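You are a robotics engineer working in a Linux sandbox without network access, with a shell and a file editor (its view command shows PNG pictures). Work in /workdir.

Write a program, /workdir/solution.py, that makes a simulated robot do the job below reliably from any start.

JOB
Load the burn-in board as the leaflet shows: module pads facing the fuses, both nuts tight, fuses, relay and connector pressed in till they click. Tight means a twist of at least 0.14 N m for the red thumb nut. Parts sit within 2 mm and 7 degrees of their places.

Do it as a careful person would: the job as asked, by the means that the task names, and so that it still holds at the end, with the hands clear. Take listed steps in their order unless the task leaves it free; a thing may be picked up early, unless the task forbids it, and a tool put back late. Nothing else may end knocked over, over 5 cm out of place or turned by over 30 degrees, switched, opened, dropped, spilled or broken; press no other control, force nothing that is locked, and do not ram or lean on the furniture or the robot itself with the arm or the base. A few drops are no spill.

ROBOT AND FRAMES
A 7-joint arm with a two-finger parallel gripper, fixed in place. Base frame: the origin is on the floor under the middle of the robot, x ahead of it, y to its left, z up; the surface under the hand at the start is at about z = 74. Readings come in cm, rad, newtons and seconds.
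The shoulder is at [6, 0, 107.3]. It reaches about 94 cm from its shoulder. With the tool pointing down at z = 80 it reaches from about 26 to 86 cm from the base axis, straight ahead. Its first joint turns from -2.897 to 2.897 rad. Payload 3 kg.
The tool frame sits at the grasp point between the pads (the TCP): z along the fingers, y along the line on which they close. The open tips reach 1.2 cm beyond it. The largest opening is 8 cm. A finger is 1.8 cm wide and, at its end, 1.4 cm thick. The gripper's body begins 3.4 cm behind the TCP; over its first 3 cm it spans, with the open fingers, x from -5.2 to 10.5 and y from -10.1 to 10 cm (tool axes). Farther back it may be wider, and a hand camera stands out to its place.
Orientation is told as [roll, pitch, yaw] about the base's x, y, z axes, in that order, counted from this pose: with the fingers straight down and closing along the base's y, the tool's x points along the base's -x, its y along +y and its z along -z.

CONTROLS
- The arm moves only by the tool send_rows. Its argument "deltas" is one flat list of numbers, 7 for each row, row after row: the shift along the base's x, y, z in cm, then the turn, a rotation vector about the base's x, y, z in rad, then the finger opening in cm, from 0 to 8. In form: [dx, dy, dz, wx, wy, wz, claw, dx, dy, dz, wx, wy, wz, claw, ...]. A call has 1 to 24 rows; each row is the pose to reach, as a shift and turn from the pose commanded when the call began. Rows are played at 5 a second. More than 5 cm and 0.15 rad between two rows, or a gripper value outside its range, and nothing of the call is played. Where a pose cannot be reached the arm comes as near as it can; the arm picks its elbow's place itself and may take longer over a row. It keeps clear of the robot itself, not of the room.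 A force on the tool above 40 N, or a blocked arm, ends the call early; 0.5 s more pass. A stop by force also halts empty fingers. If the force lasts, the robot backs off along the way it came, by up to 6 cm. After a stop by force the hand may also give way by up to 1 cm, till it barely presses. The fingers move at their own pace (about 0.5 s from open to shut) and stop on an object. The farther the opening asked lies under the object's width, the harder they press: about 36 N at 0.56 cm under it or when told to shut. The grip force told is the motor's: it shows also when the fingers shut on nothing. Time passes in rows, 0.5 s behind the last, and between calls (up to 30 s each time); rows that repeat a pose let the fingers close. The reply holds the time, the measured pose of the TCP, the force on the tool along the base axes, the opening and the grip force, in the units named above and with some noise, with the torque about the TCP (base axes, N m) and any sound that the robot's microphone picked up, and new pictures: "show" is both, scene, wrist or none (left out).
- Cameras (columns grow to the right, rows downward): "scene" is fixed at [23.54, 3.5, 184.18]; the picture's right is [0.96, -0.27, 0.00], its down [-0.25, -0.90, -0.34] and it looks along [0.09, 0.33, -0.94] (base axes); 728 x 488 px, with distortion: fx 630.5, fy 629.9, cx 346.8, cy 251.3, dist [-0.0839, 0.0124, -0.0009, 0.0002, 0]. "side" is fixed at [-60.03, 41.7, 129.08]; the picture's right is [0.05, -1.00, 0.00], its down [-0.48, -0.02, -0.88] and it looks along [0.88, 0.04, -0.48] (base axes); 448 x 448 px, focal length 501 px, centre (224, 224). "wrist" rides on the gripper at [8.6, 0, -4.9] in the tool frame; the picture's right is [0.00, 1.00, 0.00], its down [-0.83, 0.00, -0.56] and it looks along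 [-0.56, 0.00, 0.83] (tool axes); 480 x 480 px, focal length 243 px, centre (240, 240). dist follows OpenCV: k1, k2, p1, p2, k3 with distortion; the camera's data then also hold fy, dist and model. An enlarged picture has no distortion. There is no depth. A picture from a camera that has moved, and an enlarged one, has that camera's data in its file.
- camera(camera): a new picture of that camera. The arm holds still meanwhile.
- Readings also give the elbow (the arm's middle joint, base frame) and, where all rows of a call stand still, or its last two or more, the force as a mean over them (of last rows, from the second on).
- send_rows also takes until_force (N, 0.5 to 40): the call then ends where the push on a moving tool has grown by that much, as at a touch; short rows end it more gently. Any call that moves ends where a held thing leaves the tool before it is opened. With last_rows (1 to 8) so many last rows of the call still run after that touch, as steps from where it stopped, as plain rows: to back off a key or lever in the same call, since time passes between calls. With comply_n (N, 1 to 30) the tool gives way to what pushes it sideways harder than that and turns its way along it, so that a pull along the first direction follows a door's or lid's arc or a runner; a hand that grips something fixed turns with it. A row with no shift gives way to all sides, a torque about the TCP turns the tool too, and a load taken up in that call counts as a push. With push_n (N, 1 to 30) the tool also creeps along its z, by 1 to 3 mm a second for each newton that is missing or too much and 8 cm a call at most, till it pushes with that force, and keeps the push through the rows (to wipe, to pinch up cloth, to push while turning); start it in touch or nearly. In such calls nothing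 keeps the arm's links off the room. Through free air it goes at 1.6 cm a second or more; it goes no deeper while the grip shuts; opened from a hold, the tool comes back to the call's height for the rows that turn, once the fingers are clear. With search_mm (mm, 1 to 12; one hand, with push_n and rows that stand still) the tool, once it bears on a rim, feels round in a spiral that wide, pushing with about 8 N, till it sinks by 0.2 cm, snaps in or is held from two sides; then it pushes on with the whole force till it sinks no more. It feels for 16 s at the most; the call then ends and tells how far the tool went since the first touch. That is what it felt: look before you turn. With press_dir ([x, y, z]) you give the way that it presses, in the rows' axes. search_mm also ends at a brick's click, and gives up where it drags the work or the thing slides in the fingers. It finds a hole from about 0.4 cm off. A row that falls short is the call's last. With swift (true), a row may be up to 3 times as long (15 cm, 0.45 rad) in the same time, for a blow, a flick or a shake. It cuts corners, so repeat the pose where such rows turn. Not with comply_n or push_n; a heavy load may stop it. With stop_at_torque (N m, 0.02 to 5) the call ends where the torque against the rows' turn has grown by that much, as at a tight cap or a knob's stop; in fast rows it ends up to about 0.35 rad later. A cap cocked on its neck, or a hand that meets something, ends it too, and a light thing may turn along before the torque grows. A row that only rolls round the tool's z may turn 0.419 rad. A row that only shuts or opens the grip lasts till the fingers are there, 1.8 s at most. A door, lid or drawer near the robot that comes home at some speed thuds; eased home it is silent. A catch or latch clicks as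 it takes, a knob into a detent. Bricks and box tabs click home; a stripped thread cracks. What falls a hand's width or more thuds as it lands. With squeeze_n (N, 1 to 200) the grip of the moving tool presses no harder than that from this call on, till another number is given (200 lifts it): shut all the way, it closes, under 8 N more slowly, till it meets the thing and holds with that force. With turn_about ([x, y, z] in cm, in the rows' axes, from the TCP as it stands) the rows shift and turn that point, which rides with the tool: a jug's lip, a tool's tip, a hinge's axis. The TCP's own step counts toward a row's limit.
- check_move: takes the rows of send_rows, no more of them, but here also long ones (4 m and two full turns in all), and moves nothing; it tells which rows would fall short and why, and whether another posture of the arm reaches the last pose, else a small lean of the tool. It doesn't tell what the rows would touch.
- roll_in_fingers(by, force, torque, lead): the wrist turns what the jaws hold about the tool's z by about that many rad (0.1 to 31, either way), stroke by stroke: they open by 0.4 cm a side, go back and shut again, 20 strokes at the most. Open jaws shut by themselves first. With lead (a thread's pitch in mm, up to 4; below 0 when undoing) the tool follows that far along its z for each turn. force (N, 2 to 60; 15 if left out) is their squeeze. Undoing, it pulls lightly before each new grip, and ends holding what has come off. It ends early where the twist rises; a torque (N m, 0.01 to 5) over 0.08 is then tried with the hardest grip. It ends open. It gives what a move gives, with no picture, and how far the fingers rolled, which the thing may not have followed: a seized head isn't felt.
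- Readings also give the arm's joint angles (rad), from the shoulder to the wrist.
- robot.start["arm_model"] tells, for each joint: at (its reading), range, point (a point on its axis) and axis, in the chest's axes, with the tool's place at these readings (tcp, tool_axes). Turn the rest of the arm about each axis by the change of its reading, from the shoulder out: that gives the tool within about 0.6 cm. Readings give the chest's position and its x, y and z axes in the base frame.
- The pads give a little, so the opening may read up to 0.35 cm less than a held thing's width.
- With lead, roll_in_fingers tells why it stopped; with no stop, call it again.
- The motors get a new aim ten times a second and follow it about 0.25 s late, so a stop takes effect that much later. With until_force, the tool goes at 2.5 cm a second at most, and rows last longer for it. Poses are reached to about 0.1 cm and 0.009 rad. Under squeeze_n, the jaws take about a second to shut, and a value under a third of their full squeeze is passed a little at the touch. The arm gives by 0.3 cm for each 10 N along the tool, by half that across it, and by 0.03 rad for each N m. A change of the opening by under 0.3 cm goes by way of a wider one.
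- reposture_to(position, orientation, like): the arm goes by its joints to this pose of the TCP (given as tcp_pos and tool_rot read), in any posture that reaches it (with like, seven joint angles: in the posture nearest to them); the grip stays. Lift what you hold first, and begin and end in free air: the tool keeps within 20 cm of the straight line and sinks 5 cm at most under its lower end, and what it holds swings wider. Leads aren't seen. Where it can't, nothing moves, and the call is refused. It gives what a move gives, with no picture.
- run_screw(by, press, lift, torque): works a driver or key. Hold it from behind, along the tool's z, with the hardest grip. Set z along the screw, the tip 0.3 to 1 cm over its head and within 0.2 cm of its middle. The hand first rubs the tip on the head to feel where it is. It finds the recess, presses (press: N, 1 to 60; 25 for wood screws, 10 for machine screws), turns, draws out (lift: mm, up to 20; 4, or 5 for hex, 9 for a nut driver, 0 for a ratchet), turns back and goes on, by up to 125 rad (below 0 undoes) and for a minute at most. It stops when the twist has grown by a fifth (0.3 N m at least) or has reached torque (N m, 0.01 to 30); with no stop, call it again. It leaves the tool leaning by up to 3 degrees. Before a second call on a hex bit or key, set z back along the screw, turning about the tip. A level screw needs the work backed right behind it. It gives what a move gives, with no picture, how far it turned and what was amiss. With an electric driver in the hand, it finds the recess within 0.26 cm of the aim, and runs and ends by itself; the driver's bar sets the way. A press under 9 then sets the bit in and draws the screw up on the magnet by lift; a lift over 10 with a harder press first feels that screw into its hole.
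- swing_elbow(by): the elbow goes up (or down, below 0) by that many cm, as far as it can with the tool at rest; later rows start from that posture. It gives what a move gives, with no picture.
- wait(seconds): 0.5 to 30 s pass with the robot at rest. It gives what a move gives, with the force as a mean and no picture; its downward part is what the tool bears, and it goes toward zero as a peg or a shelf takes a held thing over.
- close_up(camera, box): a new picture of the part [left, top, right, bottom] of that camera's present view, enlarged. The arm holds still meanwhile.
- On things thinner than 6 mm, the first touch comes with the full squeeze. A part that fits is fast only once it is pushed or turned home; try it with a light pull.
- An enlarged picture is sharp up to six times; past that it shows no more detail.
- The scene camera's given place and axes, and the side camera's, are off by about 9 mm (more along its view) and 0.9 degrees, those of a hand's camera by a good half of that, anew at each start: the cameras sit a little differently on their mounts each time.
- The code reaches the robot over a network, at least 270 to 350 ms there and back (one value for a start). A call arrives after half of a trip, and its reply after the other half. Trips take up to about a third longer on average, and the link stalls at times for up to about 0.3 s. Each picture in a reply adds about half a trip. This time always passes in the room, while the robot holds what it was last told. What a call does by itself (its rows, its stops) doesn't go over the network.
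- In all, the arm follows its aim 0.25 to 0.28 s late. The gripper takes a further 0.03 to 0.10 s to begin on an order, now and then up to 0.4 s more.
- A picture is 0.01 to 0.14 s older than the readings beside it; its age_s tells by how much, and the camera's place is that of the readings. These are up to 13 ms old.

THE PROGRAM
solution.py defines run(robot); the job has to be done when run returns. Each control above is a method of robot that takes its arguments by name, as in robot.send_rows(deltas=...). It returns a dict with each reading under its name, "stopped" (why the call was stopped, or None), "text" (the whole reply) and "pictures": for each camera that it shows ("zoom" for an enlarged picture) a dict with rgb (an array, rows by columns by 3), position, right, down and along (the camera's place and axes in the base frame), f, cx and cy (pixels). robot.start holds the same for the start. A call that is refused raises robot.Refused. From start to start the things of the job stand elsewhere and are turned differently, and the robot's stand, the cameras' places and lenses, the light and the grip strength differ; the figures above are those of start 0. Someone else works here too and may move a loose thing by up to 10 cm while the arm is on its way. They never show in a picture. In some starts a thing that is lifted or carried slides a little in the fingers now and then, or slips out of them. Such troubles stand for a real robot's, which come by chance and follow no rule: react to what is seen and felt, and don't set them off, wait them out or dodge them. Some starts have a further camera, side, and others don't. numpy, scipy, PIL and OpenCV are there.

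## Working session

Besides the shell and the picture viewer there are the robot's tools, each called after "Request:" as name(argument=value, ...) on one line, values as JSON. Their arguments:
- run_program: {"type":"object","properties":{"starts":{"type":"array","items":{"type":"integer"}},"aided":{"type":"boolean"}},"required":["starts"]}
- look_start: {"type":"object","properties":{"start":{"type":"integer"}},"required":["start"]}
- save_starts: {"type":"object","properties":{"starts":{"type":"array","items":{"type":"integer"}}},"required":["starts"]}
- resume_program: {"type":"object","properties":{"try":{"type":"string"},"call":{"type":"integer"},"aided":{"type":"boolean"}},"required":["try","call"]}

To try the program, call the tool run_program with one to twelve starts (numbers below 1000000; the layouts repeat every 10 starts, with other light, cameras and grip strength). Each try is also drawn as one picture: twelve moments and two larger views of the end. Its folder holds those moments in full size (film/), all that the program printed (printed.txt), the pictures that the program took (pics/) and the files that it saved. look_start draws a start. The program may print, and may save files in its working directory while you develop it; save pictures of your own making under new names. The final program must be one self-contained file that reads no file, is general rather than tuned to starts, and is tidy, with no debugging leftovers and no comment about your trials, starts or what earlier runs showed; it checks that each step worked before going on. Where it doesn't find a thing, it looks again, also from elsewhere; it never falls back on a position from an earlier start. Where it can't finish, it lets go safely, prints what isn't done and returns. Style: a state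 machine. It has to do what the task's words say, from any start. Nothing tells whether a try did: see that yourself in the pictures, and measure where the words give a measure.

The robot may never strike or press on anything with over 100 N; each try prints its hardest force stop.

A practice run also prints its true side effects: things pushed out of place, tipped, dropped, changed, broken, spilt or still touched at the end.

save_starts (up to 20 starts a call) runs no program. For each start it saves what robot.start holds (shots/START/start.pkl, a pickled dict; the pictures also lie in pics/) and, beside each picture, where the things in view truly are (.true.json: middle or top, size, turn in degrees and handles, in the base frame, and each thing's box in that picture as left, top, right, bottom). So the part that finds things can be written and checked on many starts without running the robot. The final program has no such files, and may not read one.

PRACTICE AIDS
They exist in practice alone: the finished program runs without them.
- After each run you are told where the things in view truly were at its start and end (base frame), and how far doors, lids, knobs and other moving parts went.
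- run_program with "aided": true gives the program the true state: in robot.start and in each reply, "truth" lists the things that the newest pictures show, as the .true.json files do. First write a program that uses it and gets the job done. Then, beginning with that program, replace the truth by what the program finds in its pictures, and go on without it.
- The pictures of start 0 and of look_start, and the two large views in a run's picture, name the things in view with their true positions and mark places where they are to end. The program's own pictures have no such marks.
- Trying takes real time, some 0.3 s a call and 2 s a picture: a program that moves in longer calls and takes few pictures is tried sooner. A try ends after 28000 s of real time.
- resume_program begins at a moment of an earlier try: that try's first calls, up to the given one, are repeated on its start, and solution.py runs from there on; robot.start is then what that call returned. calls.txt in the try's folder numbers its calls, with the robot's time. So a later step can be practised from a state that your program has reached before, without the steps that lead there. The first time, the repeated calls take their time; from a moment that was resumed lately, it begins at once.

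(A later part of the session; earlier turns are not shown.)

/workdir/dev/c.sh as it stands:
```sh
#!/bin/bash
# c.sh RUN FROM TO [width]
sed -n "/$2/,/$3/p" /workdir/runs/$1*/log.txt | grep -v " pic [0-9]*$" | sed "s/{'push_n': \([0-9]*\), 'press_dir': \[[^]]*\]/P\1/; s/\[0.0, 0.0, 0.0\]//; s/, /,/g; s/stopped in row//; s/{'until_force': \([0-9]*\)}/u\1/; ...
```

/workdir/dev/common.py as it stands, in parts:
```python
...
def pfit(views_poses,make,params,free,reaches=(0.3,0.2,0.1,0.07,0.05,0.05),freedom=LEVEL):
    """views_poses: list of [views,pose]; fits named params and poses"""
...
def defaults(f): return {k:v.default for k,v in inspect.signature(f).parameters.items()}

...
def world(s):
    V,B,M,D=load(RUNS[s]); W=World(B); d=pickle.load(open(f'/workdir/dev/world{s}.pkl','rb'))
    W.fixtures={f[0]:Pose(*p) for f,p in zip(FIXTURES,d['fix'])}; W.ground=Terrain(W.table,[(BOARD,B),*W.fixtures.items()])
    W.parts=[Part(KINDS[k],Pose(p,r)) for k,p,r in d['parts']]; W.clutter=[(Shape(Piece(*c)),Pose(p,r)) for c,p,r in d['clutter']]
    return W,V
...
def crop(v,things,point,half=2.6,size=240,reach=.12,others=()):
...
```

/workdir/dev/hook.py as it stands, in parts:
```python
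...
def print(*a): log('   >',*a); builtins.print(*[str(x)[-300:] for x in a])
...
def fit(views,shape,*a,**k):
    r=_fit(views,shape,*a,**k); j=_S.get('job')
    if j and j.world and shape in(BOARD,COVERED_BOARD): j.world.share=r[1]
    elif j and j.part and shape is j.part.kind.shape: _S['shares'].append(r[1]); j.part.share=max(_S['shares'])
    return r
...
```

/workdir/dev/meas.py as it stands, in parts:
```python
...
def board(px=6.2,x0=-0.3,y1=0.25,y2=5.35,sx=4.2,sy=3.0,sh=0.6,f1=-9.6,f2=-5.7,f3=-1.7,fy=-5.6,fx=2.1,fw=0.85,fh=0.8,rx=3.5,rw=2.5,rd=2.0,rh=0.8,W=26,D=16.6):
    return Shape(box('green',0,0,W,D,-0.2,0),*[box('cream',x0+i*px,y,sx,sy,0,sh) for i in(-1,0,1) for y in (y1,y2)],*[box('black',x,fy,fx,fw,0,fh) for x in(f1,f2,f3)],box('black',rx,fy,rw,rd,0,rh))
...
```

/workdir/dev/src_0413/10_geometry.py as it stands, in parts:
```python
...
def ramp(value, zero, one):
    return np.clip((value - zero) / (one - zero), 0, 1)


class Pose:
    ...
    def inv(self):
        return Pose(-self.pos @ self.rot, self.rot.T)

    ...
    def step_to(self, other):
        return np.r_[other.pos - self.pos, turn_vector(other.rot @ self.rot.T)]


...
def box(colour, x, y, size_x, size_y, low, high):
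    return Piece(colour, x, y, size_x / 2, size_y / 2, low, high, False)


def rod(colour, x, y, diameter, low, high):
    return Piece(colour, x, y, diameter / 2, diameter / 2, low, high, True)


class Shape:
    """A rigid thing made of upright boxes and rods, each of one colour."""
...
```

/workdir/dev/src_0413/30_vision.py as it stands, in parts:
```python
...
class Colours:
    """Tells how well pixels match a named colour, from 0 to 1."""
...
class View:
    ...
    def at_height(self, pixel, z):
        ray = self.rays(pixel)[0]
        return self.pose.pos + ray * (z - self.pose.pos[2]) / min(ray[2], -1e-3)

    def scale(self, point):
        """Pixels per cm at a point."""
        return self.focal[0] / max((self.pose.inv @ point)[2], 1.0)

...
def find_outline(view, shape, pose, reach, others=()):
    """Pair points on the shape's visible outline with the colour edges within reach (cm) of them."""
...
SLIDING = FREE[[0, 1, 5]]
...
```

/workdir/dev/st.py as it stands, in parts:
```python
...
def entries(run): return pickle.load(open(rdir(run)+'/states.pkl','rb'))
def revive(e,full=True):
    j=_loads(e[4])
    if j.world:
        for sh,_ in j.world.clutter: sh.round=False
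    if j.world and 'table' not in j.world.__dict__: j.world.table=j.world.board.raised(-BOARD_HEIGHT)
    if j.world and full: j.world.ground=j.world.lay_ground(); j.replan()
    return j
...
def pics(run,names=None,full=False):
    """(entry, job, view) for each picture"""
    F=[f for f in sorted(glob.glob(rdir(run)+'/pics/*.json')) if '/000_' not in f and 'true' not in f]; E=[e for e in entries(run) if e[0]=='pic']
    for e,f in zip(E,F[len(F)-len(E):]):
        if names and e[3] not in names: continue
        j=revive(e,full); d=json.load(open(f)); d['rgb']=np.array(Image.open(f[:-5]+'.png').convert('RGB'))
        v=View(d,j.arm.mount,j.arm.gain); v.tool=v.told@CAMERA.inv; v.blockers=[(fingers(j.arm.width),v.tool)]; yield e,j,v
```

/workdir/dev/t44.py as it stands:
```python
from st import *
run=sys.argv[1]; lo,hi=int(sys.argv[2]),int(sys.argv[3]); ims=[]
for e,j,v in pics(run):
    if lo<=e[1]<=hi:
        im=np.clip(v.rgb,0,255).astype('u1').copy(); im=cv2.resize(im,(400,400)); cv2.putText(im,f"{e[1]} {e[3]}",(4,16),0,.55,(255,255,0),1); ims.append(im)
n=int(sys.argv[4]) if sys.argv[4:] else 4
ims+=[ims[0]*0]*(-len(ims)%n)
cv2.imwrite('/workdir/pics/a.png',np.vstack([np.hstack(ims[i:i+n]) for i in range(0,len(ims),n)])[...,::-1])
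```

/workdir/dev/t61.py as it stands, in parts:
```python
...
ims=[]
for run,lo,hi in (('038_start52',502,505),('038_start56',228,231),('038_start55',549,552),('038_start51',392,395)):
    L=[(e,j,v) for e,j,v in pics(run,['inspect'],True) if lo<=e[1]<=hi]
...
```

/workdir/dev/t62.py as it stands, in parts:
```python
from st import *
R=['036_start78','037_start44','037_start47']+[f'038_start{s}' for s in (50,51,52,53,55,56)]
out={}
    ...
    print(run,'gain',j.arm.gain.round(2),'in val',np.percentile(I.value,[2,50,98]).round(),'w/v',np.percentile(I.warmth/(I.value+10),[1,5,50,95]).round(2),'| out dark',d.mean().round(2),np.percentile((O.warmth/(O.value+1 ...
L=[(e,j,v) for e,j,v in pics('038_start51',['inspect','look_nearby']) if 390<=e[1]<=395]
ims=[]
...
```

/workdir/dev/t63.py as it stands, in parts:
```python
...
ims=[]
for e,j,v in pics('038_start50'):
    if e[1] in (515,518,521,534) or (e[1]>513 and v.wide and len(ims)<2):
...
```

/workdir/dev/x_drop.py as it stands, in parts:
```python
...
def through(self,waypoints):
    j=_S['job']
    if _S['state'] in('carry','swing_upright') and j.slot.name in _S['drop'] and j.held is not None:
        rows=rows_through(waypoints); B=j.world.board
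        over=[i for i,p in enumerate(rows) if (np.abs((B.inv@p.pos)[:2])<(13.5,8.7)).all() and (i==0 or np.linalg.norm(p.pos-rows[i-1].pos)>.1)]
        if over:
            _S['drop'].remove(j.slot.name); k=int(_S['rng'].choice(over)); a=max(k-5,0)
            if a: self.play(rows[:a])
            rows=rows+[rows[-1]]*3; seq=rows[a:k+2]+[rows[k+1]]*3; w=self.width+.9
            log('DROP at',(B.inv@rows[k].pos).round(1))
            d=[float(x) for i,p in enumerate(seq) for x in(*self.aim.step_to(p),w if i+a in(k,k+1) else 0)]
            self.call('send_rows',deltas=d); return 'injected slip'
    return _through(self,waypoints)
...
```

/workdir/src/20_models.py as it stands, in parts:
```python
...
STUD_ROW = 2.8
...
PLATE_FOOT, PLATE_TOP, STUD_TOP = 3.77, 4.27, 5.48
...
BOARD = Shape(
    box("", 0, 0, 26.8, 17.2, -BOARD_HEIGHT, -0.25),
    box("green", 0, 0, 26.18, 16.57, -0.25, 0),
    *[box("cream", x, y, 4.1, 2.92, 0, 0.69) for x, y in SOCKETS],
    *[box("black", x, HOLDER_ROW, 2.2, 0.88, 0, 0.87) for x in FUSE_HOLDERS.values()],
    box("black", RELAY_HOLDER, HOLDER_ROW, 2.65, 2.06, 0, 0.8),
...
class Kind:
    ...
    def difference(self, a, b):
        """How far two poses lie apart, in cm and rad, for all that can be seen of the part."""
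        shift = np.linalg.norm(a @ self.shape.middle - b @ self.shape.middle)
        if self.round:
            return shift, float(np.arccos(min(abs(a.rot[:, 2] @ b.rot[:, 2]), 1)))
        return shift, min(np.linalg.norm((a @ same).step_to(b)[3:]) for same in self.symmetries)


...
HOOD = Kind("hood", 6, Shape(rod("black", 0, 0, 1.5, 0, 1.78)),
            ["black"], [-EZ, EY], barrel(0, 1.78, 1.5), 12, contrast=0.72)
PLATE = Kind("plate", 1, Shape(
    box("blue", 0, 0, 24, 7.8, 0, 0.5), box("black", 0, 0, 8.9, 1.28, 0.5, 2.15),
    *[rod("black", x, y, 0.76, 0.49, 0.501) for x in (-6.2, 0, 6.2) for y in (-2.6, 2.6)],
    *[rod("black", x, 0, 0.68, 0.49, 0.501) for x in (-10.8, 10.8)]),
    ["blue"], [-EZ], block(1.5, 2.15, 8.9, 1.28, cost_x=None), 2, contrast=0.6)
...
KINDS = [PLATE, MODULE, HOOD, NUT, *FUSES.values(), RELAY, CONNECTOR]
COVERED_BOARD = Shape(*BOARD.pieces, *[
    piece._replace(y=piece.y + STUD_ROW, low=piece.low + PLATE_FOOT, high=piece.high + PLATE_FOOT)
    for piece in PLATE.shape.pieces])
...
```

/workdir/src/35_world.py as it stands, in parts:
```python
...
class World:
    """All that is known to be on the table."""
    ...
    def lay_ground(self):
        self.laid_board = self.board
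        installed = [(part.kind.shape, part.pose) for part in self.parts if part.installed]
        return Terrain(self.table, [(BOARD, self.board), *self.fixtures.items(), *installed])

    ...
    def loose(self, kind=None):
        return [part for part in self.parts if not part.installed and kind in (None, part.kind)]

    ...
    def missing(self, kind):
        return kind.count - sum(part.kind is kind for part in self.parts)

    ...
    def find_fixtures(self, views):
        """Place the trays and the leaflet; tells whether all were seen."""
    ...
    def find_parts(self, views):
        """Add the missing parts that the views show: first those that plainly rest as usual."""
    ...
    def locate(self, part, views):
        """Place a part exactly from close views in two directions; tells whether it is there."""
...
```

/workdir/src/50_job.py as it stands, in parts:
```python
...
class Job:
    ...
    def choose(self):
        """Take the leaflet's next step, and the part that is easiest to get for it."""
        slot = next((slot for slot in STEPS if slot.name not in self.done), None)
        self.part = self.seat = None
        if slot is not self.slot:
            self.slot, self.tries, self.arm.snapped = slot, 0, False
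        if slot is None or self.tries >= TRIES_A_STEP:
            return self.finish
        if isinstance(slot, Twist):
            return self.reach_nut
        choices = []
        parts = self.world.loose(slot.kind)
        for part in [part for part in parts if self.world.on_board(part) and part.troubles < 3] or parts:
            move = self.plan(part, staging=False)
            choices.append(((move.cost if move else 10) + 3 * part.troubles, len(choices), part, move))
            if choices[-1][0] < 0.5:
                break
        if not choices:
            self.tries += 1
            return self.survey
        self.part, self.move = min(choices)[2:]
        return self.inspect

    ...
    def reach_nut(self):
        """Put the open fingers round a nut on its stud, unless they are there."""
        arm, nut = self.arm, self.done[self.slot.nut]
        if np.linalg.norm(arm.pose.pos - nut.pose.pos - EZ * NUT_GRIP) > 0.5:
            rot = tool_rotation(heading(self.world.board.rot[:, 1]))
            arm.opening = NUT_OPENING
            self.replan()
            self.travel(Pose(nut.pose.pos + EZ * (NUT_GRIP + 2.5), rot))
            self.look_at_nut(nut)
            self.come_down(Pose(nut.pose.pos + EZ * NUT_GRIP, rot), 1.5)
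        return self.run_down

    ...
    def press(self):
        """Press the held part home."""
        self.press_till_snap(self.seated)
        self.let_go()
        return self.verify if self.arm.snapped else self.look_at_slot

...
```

View /workdir/pics/a.png

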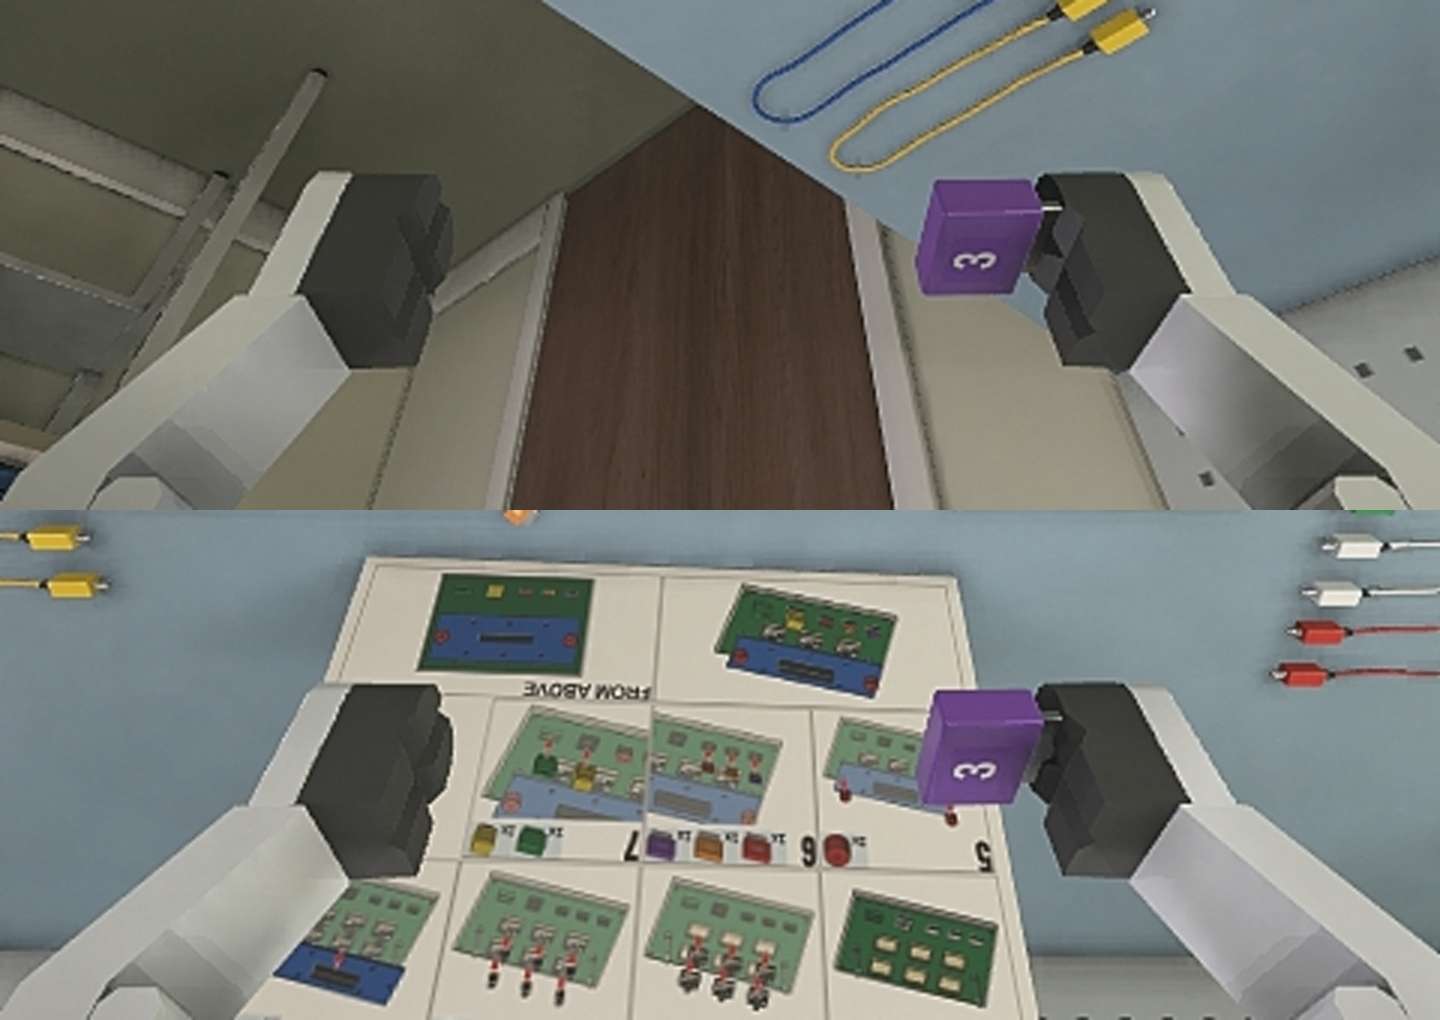

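```bash
cd /workdir/dev; for r in ../runs/03[1-8]*; do echo -n "$(basename $r): "; grep -A6 "^== start_nut" $r/log.txt | grep gap | tr '\n' ' '; grep -B1 "^== start_nut" $r/log.txt | grep -o "err \[[^]]*\]" | tr '\n' ' '; echo; done; cat > t64.py <<'E'
from st import *
ims=[]
for run in ('038_start53','038_start50','038_start55','038_start51','037_start47'):
    L=[(e,j,v) for e,j,v in pics(run,['inspect']) if j.part.kind is HOOD][1::2]
    for e,j,v in L:
        im=crop(v,[],j.part.middle,1.5,190); im=(255*(im/255.)**.5).astype('u1'); cv2.putText(im,f"{run[-2:]} {e[1]} {j.slot.name[-1]}",(4,12),0,.4,(255,255,0),1); ims.append(im)
ims+=[ims[0]*0]*(-len(ims)%8)
cv2.imwrite('/workdir/pics/a.png',np.vstack([np.hstack(ims[i:i+8]) for i in range(0,len(ims),8)])[...,::-1])
E
python3 t64.py
```

```text
031_start41:    > gap 0.574 0.861271676300578    > gap 0.54 0.8953488372093024 err [-0.01, -0.06, 0.62] err [-0.01, 0.05, 0.58] 
032_start45:    > gap 0.61 0.872093023255814    > gap 0.573 0.9190751445086706 err [-0.01, -0.04, 0.67] err [0.01, -0.1, 0.54] 
033_start43:    > gap 0.583 0.8614457831325302    > gap 0.539 0.8343558282208589 err [0.01, -0.1, 0.65] err [-0.04, -0.08, 0.57] 
034_start40: 
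035_start49:    > gap 0.63 0.8132530120481928    > gap 0.472 0.6867469879518072 err [0.0, 0.01, 0.63] err [-0.03, -0.09, 0.81] 
036_start78:    > gap 0.585 0.8588235294117647    > gap 0.493 0.875 err [-0.05, -0.14, 0.6] err [-0.01, -0.37, 0.54] 
037_start44:    > gap 0.631 0.8452380952380952    > gap 0.545 0.7484662576687117 err [-0.11, 0.05, 0.54] err [-0.02, -0.05, 0.57] 
037_start47:    > gap 0.529 0.7325581395348837    > gap 0.522 0.8160919540229885 err [0.09, -0.15, 0.62] err [-0.04, -0.04, 0.51] 
038_start50:    gap 0.637    gap 0.491 err [-0.05, -0.05, 0.65] err [-0.03, -0.15, 0.54] 
038_start51: 
038_start52:    gap 0.599 err [-0.06, -0.08, 0.54] 
038_start53:    gap 0.598    gap -0.009 err [-0.02, -0.35, 0.63] err [-0.06, -0.07, 0.06] 
038_start55:    gap 0.587    gap 0.552 err [0.01, -0.0, 0.63] err [-0.03, -0.08, 0.58] 
038_start56: 
```

View /workdir/pics/a.png

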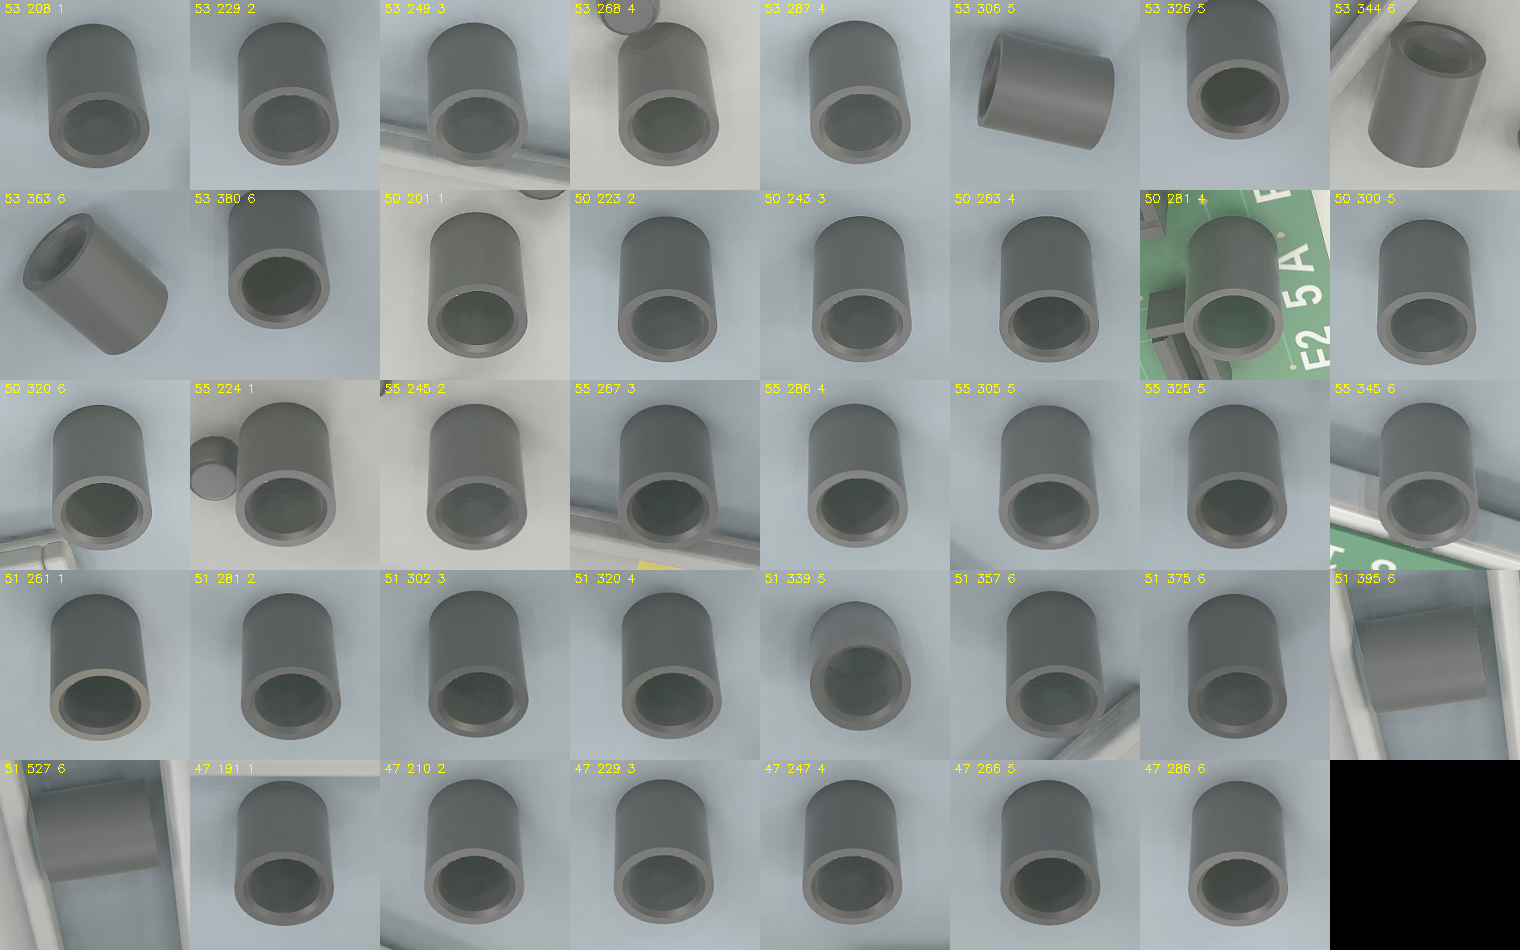

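```bash
cd /workdir/dev; grep -h " board 0\.[0-5]" ../runs/03[1-8]*/log.txt | grep -v "board 0.0 " | awk '{print $(NF-2)}' | sort | uniq -c | tr '\n' ' '; cat > t65.py <<'E'
from st import *
ims=[]; 
for run in ['036_start78','037_start44','037_start47']+[f'038_start{s}' for s in (50,52,53,55)]:
    for e,j,v in pics(run,['carry','swing_upright','start_nut','run_down','tighten','reach_nut','verify','look_at_slot']):
        W=j.world
        covers=[p for p in W.parts if p.installed and p.kind is PLATE]
        if j.held is not None: j.part.pose=v.tool@j.held
        others=[(p.kind.shape,p.pose) for p in W.parts if p not in covers]; shape=COVERED_BOARD if covers else BOARD
        b,share=fit([v],shape,W.board,SLIDING,(0.5,0.3,0.15,0.1,0.07),others,(1,1,0.01))
        if share<.6:
            o=find_outline(v,shape,b,.07,others)
            print(run,e[1],e[3],j.slot.name,round(share,2),W.board.step_to(b)[[0,1,5]].round(3),o.expected)
            if len(ims)<12 and not (run.endswith('53') and 440<e[1]<465):
                im=crop(v,[(shape,b)],v.at_height(v.size/2,W.board.pos[2]+4),v.size[0]/2/v.scale(v.at_height(v.size/2,W.board.pos[2]+4)),380,.07,others); cv2.putText(im,f"{run[-2:]} {e[1]} {e[3]} {share:.2f}",(4,14),0,.5,(255,255,0),1); ims.append(im)
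ims+=[ims[0]*0]*(-len(ims)%4)
cv2.imwrite('/workdir/pics/a.png',np.vstack([np.hstack(ims[i:i+4]) for i in range(0,len(ims),4)])[...,::-1])
E
python3 t65.py
```

```text
      1 0.43       1 0.44       1 0.45       1 0.46       2 0.47       1 0.48       1 0.49       3 0.52       1 0.53       1 0.54       2 0.55       2 0.56       3 0.57       4 [ 036_start78 424 reach_nut tightening nut 1 0.54 [0.088 0.032 0.004] 83
036_start78 442 reach_nut tightening nut 2 0.46 [-0.025 -0.057 -0.   ] 79
036_start78 450 tighten tightening nut 2 0.58 [0.002 0.031 0.002] 69
036_start78 606 carry connector 0.54 [ 0.081  0.008 -0.   ] 142
037_start44 400 carry nut 2 0.55 [0.072 0.025 0.   ] 102
037_start44 405 start_nut nut 2 0.38 [-0.     0.013  0.002] 80
037_start44 421 run_down running nut 2 down 0.44 [-0.046 -0.017 -0.009] 80
037_start44 439 tighten running nut 2 down 0.42 [-0.112 -0.045 -0.008] 82
037_start44 453 reach_nut tightening nut 2 0.56 [-0.109  0.039 -0.001] 79
037_start44 460 run_down tightening nut 2 0.47 [ 0.043  0.022 -0.008] 79
037_start44 470 tighten tightening nut 2 0.42 [ 0.013  0.014 -0.008] 79
037_start47 337 carry nut 1 0.52 [0.167 0.069 0.003] 63
037_start47 345 start_nut nut 1 0.55 [-0.018 -0.09  -0.001] 50
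037_start47 406 tighten running nut 2 down 0.58 [-0.03  -0.069  0.004] 74
037_start47 409 reach_nut tightening nut 1 0.49 [ 0.069 -0.014  0.005] 78
037_start47 426 reach_nut tightening nut 2 0.52 [-0.041 -0.002  0.001] 82
037_start47 655 carry connector 0.56 [ 0.018  0.056 -0.   ] 116
038_start52 155 carry module 5 0.58 [ 0.007 -0.033 -0.   ] 184
038_start52 450 carry nut 1 0.49 [0.117 0.112 0.002] 59
038_start52 455 carry nut 1 0.55 [-0.025  0.063  0.006] 60
038_start53 432 carry nut 1 0.49 [ 0.189 -0.135  0.006] 70
038_start53 437 carry nut 1 0.48 [0.101 0.028 0.006] 66
038_start53 442 carry nut 1 0.47 [0.058 0.075 0.006] 66
038_start53 447 carry nut 1 0.45 [0.069 0.021 0.005] 67
038_start53 452 carry nut 1 0.44 [ 0.091 -0.032  0.005] 68
038_start53 457 carry nut 1 0.43 [0.037 0.04  0.005] 67
038_start53 462 carry nut 1 0.46 [ 0.08  -0.006  0.005] 67
038_start53 467 carry nut 1 0.57 [ 0.139 -0.033 -0.001] 67
038_start53 598 run_down running nut 2 down 0.5 [ 0.008 -0.066 -0.004] 78
038_start55 600 swing_upright orange fuse 0.56 [-0.05  -0.037  0.001] 180
038_start55 657 swing_upright red fuse 0.47 [0.024 0.018 0.003] 171
038_start55 680 swing_upright red fuse 0.58 [-0.004  0.006  0.002] 181
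038_start55 753 look_at_slot relay 0.52 [-0.011  0.034  0.003] 226
038_start55 846 carry connector 0.57 [ 0.03  -0.011 -0.   ] 134
```

View /workdir/pics/a.png

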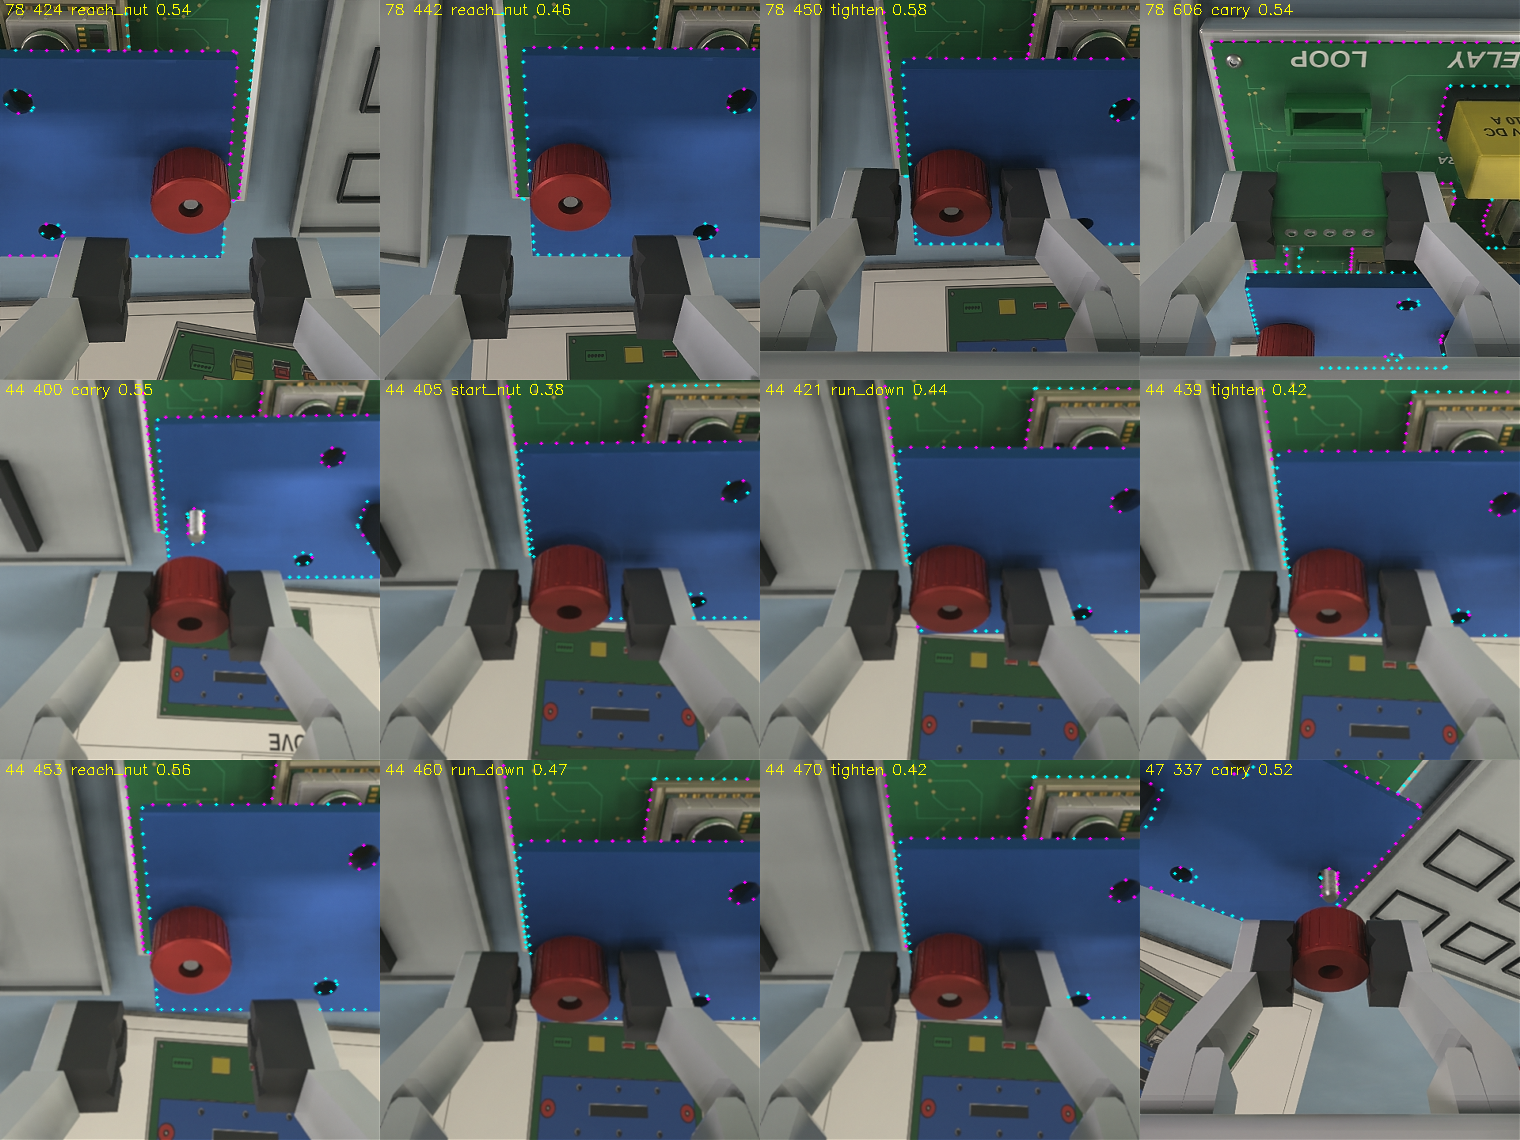

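```bash
cd /workdir/dev; cat > t66.py <<'E'
from st import *
def make(z=PLATE_FOOT,L=24,Wd=7.8,x=0,y=STUD_ROW,t=.5):
    return Shape(*BOARD.pieces,box('blue',x,y,L,Wd,z,z+t),box('black',x,y,8.9,1.28,z+t,z+2.15),*[rod('black',x+a,y+b,.76,z+t-.01,z+t+.001) for a in(-6.2,0,6.2) for b in(-2.6,2.6)])
for run in ['036_start78','037_start44','037_start47']+[f'038_start{s}' for s in (50,53,55)]:
  for names in (['carry','start_nut','run_down'],['reach_nut','tighten'],['verify','swing_upright']):
    VP=[]
    for e,j,v in pics(run,names):
        W=j.world
        if not any(p.installed and p.kind is PLATE for p in W.parts) or (names[0]=='carry' and 'nut' not in j.slot.name): continue
        if j.held is not None: j.part.pose=v.tool@j.held
        v.blockers+=[(p.kind.shape,p.pose) for p in W.parts if p.kind is not PLATE]
        VP.append([[v],W.board])
    if VP:
        VP=VP[:10]; print(run,names[0],len(VP),end=' ')
        import io,contextlib
        b=io.StringIO()
        with contextlib.redirect_stdout(b): pfit(VP,make,defaults(make),['z','L','Wd','x','y'],(.2,.15,.1,.07),SLIDING)
        print(b.getvalue().split('[(')[0])
E
python3 t66.py
```

```text
Traceback (most recent call last):
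  File "/workdir/dev/t66.py", line 14, in <module>
    VP=VP[:10]; print(run,names[0],len(VP),end=' ')
                ~~~~~^^^^^^^^^^^^^^^^^^^^^^^^^^^^^^
TypeError: print() got an unexpected keyword argument 'end'
```

```bash
cd /workdir/dev; echo 'print=builtins.print' >> st.py; python3 t66.py
```

```text
036_start78 carry 6 {'z': 3.842, 'L': 23.989, 'Wd': 7.787, 'x': 0.052, 'y': 2.875} med 0.0059 share 0.9 
036_start78 reach_nut 6 {'z': 3.823, 'L': 23.974, 'Wd': 7.817, 'x': 0.075, 'y': 2.871} med 0.0043 share 0.97 
036_start78 verify 10 {'z': 3.752, 'L': 24.031, 'Wd': 7.939, 'x': 0.056, 'y': 2.962} med 0.0101 share 0.9 
037_start44 carry 7 {'z': 3.887, 'L': 23.987, 'Wd': 7.819, 'x': 0.072, 'y': 2.691} med 0.0107 share 0.83 
037_start44 reach_nut 5 {'z': 3.865, 'L': 23.997, 'Wd': 7.831, 'x': 0.059, 'y': 2.692} med 0.0075 share 0.95 
037_start44 verify 10 {'z': 3.794, 'L': 24.002, 'Wd': 8.007, 'x': 0.046, 'y': 2.866} med 0.0122 share 0.83 
037_start47 carry 6 {'z': 3.903, 'L': 23.981, 'Wd': 7.768, 'x': 0.054, 'y': 2.824} med 0.0064 share 0.92 
037_start47 reach_nut 5 {'z': 3.849, 'L': 23.972, 'Wd': 7.836, 'x': 0.083, 'y': 2.828} med 0.0046 share 0.94 
037_start47 verify 10 {'z': 3.754, 'L': 24.009, 'Wd': 8.035, 'x': 0.056, 'y': 3.017} med 0.01 share 0.89 
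038_start50 carry 7 {'z': 3.832, 'L': 23.992, 'Wd': 7.762, 'x': 0.054, 'y': 2.799} med 0.0083 share 0.88 
038_start50 reach_nut 5 {'z': 3.796, 'L': 23.997, 'Wd': 7.749, 'x': 0.058, 'y': 2.761} med 0.004 share 0.95 
038_start53 carry 10 {'z': 3.911, 'L': 24.055, 'Wd': 7.803, 'x': 0.082, 'y': 2.912} med 0.0059 share 0.87 
038_start53 reach_nut 6 {'z': 3.798, 'L': 24.017, 'Wd': 7.814, 'x': 0.05, 'y': 2.787} med 0.0075 share 0.97 
038_start55 carry 6 {'z': 3.844, 'L': 23.997, 'Wd': 7.804, 'x': 0.011, 'y': 2.855} med 0.0054 share 0.93 
038_start55 reach_nut 5 {'z': 3.826, 'L': 23.981, 'Wd': 7.769, 'x': -0.009, 'y': 2.856} med 0.0055 share 0.97 
038_start55 verify 9 {'z': 3.786, 'L': 24.014, 'Wd': 7.823, 'x': -0.03, 'y': 2.934} med 0.0118 share 0.82 
```

```bash
cd /workdir/dev; cat > t67.py <<'E'
# regression of hood/module locate + find for colour variants
from st import *
import copy
var=sys.argv[1]
_like=Colours.like
def like(self,c):
    r=_like(self,c)
    if c=='black' and var!='0':
        wv=self.warmth/(self.value+10)
        if var=='1': r=r*(1-ramp(wv,-.06,-.11)*ramp(self.value,30,60))
        if var=='2': r=r*(1-.6*ramp(wv,-.05,-.11))
        if var=='3': r=r*(1-.7*ramp(wv,-.05,-.11)*ramp(self.value,25,50))
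    return r
Colours.like=like
R=['036_start78','037_start44','037_start47']+[f'038_start{s}' for s in (50,51,52,53,55,56)]
sh=[];df=[]
for run in R:
    E=entries(run); picks=[(e[1],revive(e,False)) for e in E if e[0]=='state' and e[3]=='pick']
    L=[(e,j,v) for e,j,v in pics(run,['inspect']) if j.part.kind is HOOD]
    for (e0,j0,v0),(e,j,v) in zip(L[::2],L[1::2]):
        j.world.ground=j.world.lay_ground(); p=j.part; _S['job']=j; _S['shares']=[]
        ok=j.world.locate(p,[v0,v]); nxt=[q for n,q in picks if 0<=n-e[1]<=1]
        s=max(_S['shares'] or [0])
        if nxt and ok: sh.append(s); df.append(HOOD.difference(p.pose,nxt[0].part.pose)[0])
        else: print(run,e[1],ok,bool(nxt),round(s,2),(j.world.board.inv@p.middle).round(2))
print(var,'n',len(sh),'share',np.percentile(sh,[0,10,50]).round(2),'diff',np.percentile(df,[50,90,100]).round(3))
E
(python3 t67.py 0 > /tmp/o0 2>&1; python3 t67.py 2 > /tmp/o2 2>&1) & (python3 t67.py 1 > /tmp/o1 2>&1; python3 t67.py 3 > /tmp/o3 2>&1); wait; tail -n 12 /tmp/o[0-3]
```

```text
==> /tmp/o0 <==
Traceback (most recent call last):
  File "/workdir/dev/t67.py", line 21, in <module>
    j.world.ground=j.world.lay_ground(); p=j.part; _S['job']=j; _S['shares']=[]
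                                                   ^^
NameError: name '_S' is not defined

==> /tmp/o1 <==
Traceback (most recent call last):
  File "/workdir/dev/t67.py", line 21, in <module>
    j.world.ground=j.world.lay_ground(); p=j.part; _S['job']=j; _S['shares']=[]
                                                   ^^
NameError: name '_S' is not defined

==> /tmp/o2 <==
Traceback (most recent call last):
  File "/workdir/dev/t67.py", line 21, in <module>
    j.world.ground=j.world.lay_ground(); p=j.part; _S['job']=j; _S['shares']=[]
                                                   ^^
NameError: name '_S' is not defined

==> /tmp/o3 <==
Traceback (most recent call last):
  File "/workdir/dev/t67.py", line 21, in <module>
    j.world.ground=j.world.lay_ground(); p=j.part; _S['job']=j; _S['shares']=[]
                                                   ^^
NameError: name '_S' is not defined
```

```bash
cd /workdir/dev; sed -i "s/; _S\['job'\]=j; _S\['shares'\]=\[\]//; s/s=max(_S\['shares'\] or \[0\])/s=fit([v0,v],HOOD.shape,p.pose,FREE,(.1,),j.world.things(but=p))[1]/" t67.py
(python3 t67.py 0 > /tmp/o0 2>&1; python3 t67.py 2 > /tmp/o2 2>&1) & (python3 t67.py 1 > /tmp/o1 2>&1; python3 t67.py 3 > /tmp/o3 2>&1); wait; tail -n 12 /tmp/o[0-3]
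```

```text
==> /tmp/o0 <==
036_start78 175 False False 0.42 [-18.16 -15.81  -0.53]
038_start51 395 False False 0.21 [14.63 -1.96 -0.56]
038_start51 527 False False 0.1 [14.72 -1.97 -0.06]
038_start56 231 True False 0.89 [-2.49  7.56  0.75]
038_start56 241 True False 0.9 [-2.48  7.57  0.75]
038_start56 251 True False 0.89 [-2.48  7.56  0.75]
038_start56 261 True False 0.89 [-2.48  7.56  0.75]
038_start56 271 True False 0.89 [-2.51  7.56  0.75]
038_start56 281 True False 0.9 [-2.48  7.55  0.75]
0 n 61 share [0.41 0.83 0.94] diff [0. 0. 0.]

==> /tmp/o1 <==
036_start78 175 True False 0.52 [-18.14 -15.75  -0.73]
038_start51 395 True False 0.51 [14.64 -1.9  -0.8 ]
038_start51 527 False False 0.3 [14.72 -1.97 -0.06]
038_start56 231 True False 0.91 [-2.49  7.56  0.75]
038_start56 241 True False 0.93 [-2.48  7.57  0.75]
038_start56 251 True False 0.93 [-2.49  7.57  0.75]
038_start56 261 True False 0.92 [-2.49  7.56  0.75]
038_start56 271 True False 0.93 [-2.51  7.56  0.75]
038_start56 281 True False 0.93 [-2.48  7.55  0.75]
1 n 61 share [0.5  0.88 0.92] diff [0.001 0.006 0.222]

==> /tmp/o2 <==
036_start78 175 True False 0.52 [-18.14 -15.75  -0.74]
038_start51 395 True False 0.74 [14.63 -1.92 -0.67]
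038_start51 527 True False 0.73 [14.65 -1.94 -0.67]
038_start56 231 True False 0.96 [-2.49  7.57  0.75]
038_start56 241 True False 0.97 [-2.48  7.57  0.75]
038_start56 251 True False 0.98 [-2.49  7.57  0.75]
038_start56 261 True False 0.95 [-2.49  7.57  0.75]
038_start56 271 True False 0.97 [-2.51  7.57  0.75]
038_start56 281 True False 0.96 [-2.48  7.55  0.75]
2 n 61 share [0.5  0.86 0.94] diff [0.001 0.005 0.226]

==> /tmp/o3 <==
036_start78 175 True False 0.52 [-18.15 -15.75  -0.72]
038_start51 395 True False 0.42 [14.43 -1.93 -0.67]
038_start51 527 False False 0.3 [14.72 -1.97 -0.06]
038_start56 231 True False 0.92 [-2.49  7.56  0.75]
038_start56 241 True False 0.93 [-2.48  7.57  0.75]
038_start56 251 True False 0.93 [-2.49  7.57  0.75]
038_start56 261 True False 0.92 [-2.49  7.56  0.75]
038_start56 271 True False 0.93 [-2.51  7.57  0.75]
038_start56 281 True False 0.93 [-2.48  7.55  0.75]
3 n 61 share [0.5  0.88 0.94] diff [0.001 0.005 0.228]
```

```bash
cd /workdir/dev; cat > t68.py <<'E'
# regression of find_parts on recorded surveys / look_nearby
from st import *
import itertools
var=sys.argv[1]
_like=Colours.like
def like(self,c):
    r=_like(self,c)
    if c=='black' and var!='0':
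        wv=self.warmth/(self.value+10); r=r*(1-float(var)*ramp(wv,-.05,-.11))
    return r
Colours.like=like
M={}
_s=World.sightings
def s(self,*a):
    for m,p in _s(self,*a):
        p.merit=m; p.pas=(a[2],len(a[3])); yield m,p
World.sightings=s
R=sys.argv[2:] or ['036_start78','037_start44','037_start47']+[f'038_start{s}' for s in (50,51,52,53,55,56)]
for run in R:
    G=[]; last=None
    for e,j,v in pics(run,['survey']):
        if last is None or j.surveys!=last: G.append([])
        last=j.surveys; G[-1].append((e,j,v))
    for g in G[:1]+(G[2:6] if '51' in run else []):
        views=[v for _,_,v in g]; W=g[-1][1].world; W.find_fixtures(views); W.parts=[p for p in W.parts if p.installed]; W.find_parts(views)
        print(run,g[0][0][1],'missing',[k.name for k in KINDS if W.missing(k)],sorted((round(p.merit,2),*(W.board.inv@p.middle)[:2].round(0).tolist()) for p in W.loose(HOOD)))
E
python3 t68.py 0 > /tmp/o0 2>&1 & python3 t68.py .6 > /tmp/o1 2>&1; wait; cat /tmp/o[01] | cut -c1-190
```

```text
036_start78 23 missing [] [(0.66, -27.0, 9.0), (0.93, -15.0, -15.0), (1.0, -28.0, -17.0), (1.0, -18.0, -16.0), (1.0, -16.0, -20.0), (1.0, 4.0, -17.0)]
037_start44 21 missing [] [(0.79, -34.0, -5.0), (0.79, -25.0, -16.0), (0.89, 6.0, -14.0), (0.97, -40.0, -2.0), (0.97, -29.0, -8.0), (1.0, -10.0, -13.0)]
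037_start47 21 missing [] [(0.79, 8.0, -15.0), (0.86, -41.0, -14.0), (1.0, -27.0, 13.0), (1.0, -16.0, -18.0), (1.0, -5.0, -15.0), (1.0, 2.0, -12.0)]
038_start50 21 missing [] [(0.83, -36.0, -16.0), (0.96, -2.0, -14.0), (0.96, 6.0, -13.0), (0.97, 11.0, -15.0), (1.0, -29.0, -10.0), (1.0, -10.0, -19.0)]
038_start51 23 missing [] [(1.0, -43.0, 3.0), (1.0, -42.0, -9.0), (1.0, -24.0, 17.0), (1.0, -13.0, -13.0), (1.0, -9.0, -14.0), (1.0, -5.0, -19.0)]
038_start51 403 missing ['hood'] []
038_start51 418 missing ['hood'] []
038_start51 435 missing ['hood'] []
038_start51 450 missing ['hood'] []
038_start52 21 missing [] [(0.9, -28.0, -17.0), (0.93, -20.0, -18.0), (0.96, -7.0, -13.0), (1.0, -40.0, -0.0), (1.0, -15.0, -17.0), (1.0, -3.0, -13.0)]
038_start53 23 missing [] [(0.93, -30.0, -18.0), (1.0, -39.0, 6.0), (1.0, -21.0, -8.0), (1.0, -19.0, -16.0), (1.0, -13.0, 12.0), (1.0, -1.0, -17.0)]
038_start55 21 missing [] [(0.96, -15.0, 12.0), (0.97, -3.0, -12.0), (0.97, -2.0, -17.0), (1.0, -33.0, -8.0), (1.0, -30.0, -3.0), (1.0, -24.0, -16.0)]
038_start56 21 missing [] [(0.93, -37.0, 10.0), (0.96, -29.0, -11.0), (1.0, -37.0, 16.0), (1.0, -25.0, 7.0), (1.0, -6.0, -14.0), (1.0, -2.0, -17.0)]
036_start78 23 missing [] [(0.67, -27.0, 9.0), (0.78, -18.0, -16.0), (0.79, 4.0, -17.0), (0.81, -28.0, -17.0), (0.83, -16.0, -20.0), (0.83, -15.0, -15.0)]
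037_start44 21 missing [] [(0.63, -25.0, -16.0), (0.72, 6.0, -14.0), (0.79, -40.0, -2.0), (0.79, -34.0, -5.0), (0.9, -10.0, -13.0), (0.97, -29.0, -8.0)]
037_start47 21 missing [] [(0.67, -41.0, -14.0), (0.69, 8.0, -15.0), (0.79, -16.0, -18.0), (0.8, -27.0, 13.0), (0.87, -5.0, -15.0), (0.94, 2.0, -12.0)]
038_start50 21 missing [] [(0.74, -36.0, -16.0), (0.78, 6.0, -13.0), (0.86, 11.0, -15.0), (0.87, -10.0, -19.0), (0.95, -2.0, -14.0), (1.0, -29.0, -10.0)]
038_start51 23 missing [] [(0.77, -43.0, 3.0), (0.78, -42.0, -9.0), (0.85, -9.0, -14.0), (0.86, -24.0, 17.0), (0.88, -13.0, -13.0), (0.89, -5.0, -19.0)]
038_start51 403 missing [] [(np.float64(0.52), 15.0, -2.0)]
038_start51 418 missing [] [(np.float64(0.49), 14.0, -2.0)]
038_start51 435 missing [] [(np.float64(0.43), 15.0, -2.0)]
038_start51 450 missing [] [(np.float64(0.49), 15.0, -2.0)]
038_start52 21 missing [] [(0.67, -40.0, -0.0), (0.69, -28.0, -17.0), (0.75, -20.0, -18.0), (0.84, -15.0, -17.0), (0.87, -3.0, -13.0), (0.88, -7.0, -13.0)]
038_start53 23 missing [] [(0.68, -30.0, -18.0), (0.79, -39.0, 6.0), (0.83, -19.0, -16.0), (0.97, -1.0, -17.0), (1.0, -21.0, -8.0), (1.0, -13.0, 12.0)]
038_start55 21 missing [] [(0.83, -24.0, -16.0), (0.84, -3.0, -12.0), (0.86, -15.0, 12.0), (0.89, -2.0, -17.0), (1.0, -33.0, -8.0), (1.0, -30.0, -3.0)]
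038_start56 21 missing [] [(0.75, -37.0, 10.0), (0.82, -6.0, -14.0), (0.82, -2.0, -17.0), (0.84, -37.0, 16.0), (0.96, -29.0, -11.0), (1.0, -25.0, 7.0)]
```

```bash
cd /workdir/dev; ./c.sh 038_start52 "== accept\|== choose @159" "== pick @228" 170 | head -100; python3 t44.py 038_start52 158 230 6
```

```text
(no output)
```

```bash
cd /workdir/dev; grep -n "^== inspect.*module 6" ../runs/038_start52/log.txt | head -1; ./c.sh 038_start52 "== inspect.*module 6" "== inspect.*hood 1" 170 | grep -v "^ *[0-9]* t[0-9]* r[0-9]* .*F" | head -70
```

```text
244:== inspect @161 module 6 w233
== inspect @161 module 6 w233
 162 t258 swing_elbow {'by': 20} -> [-0.33,0.15,7.66] F [0.4,0.3,-0.2] w 2.72 Q [0.4,0.4,0.6,2.4,0.0,0.4,-1.4] {'out of reach,approached as far as the arm can': 'row 1'}
 SETBACK the part is not where it was seen
 part [-16.29,1.7,0.55] tilt 73.7 share 0.2 
 > module 6: the part is not where it was seen
== recover @166 module 6 w244
== look_nearby @169 module 6 w248
== survey @172 module 6 w251
 missing [] mount [ 0.659 0.5855 -0.4024 -0.0039 -0.0015 0.0062] board [31.79 43.15 75.5 ] -44.99 bias [-0.045 -0.012 0.005]
 cpu 18.4
== choose @187 module 6 w285
== inspect @187 module 6 w285
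 SETBACK the part is not where it was seen
 part [-44.33,6.93,0.06] tilt 112.1 share 0.32 
 > module 6: the part is not where it was seen
== recover @191 module 6 w302
== look_nearby @194 module 6 w307
== survey @197 module 6 w314
 missing [] mount [ 0.659 0.5855 -0.4024 -0.0039 -0.0015 0.0062] board [31.77 43.14 75.5 ] -44.85 bias [-0.046 -0.01 0.004]
 cpu 14.2
== choose @212 module 6 w350
== inspect @212 module 6 w350
 part [-3.28,4.51,1.95] tilt 88.4 share 0.64 
 move lay_down cost 9.5 lean [39,31] area 0.29 tool [-3.45,5.78,3.35] [48.57,-14.35,2.13]
 cpu 5.4
== pick @216 module 6 w370
 SETBACK the fingers closed to 0.01 cm,not on the part
 > module 6: the fingers closed to 0.01 cm,not on the part
== recover @221 module 6 w380
== look_nearby @223 module 6 w383
== choose @226 module 6 w389
== inspect @226 module 6 w389
 part [-1.98,2.83,1.56] tilt 23.4 share 0.77 
 move carry cost 1.78 lean [4,27] area 0.35 tool [-1.98,2.58,2.52] [5.8,-0.41,2.36]
== pick @230 module 6 w396
== carry @236 module 6 w405
 part [5.9,0.33,3.47] tilt 0.3 share 0.64 [-0.03 0.01 -0.03] [-0. -0.001 0. ] board 0.92 [ 0. -0.11]
== insert @239 module 6 w412
== verify @246 module 6 w424
 part [5.82,0.13,1.59] tilt 0.0 share 0.78 board 0.94 [ 0.02 -0.06]
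 > module 6: in place
== choose @247 module 6 w425
== inspect @247 hood 1 w425
```

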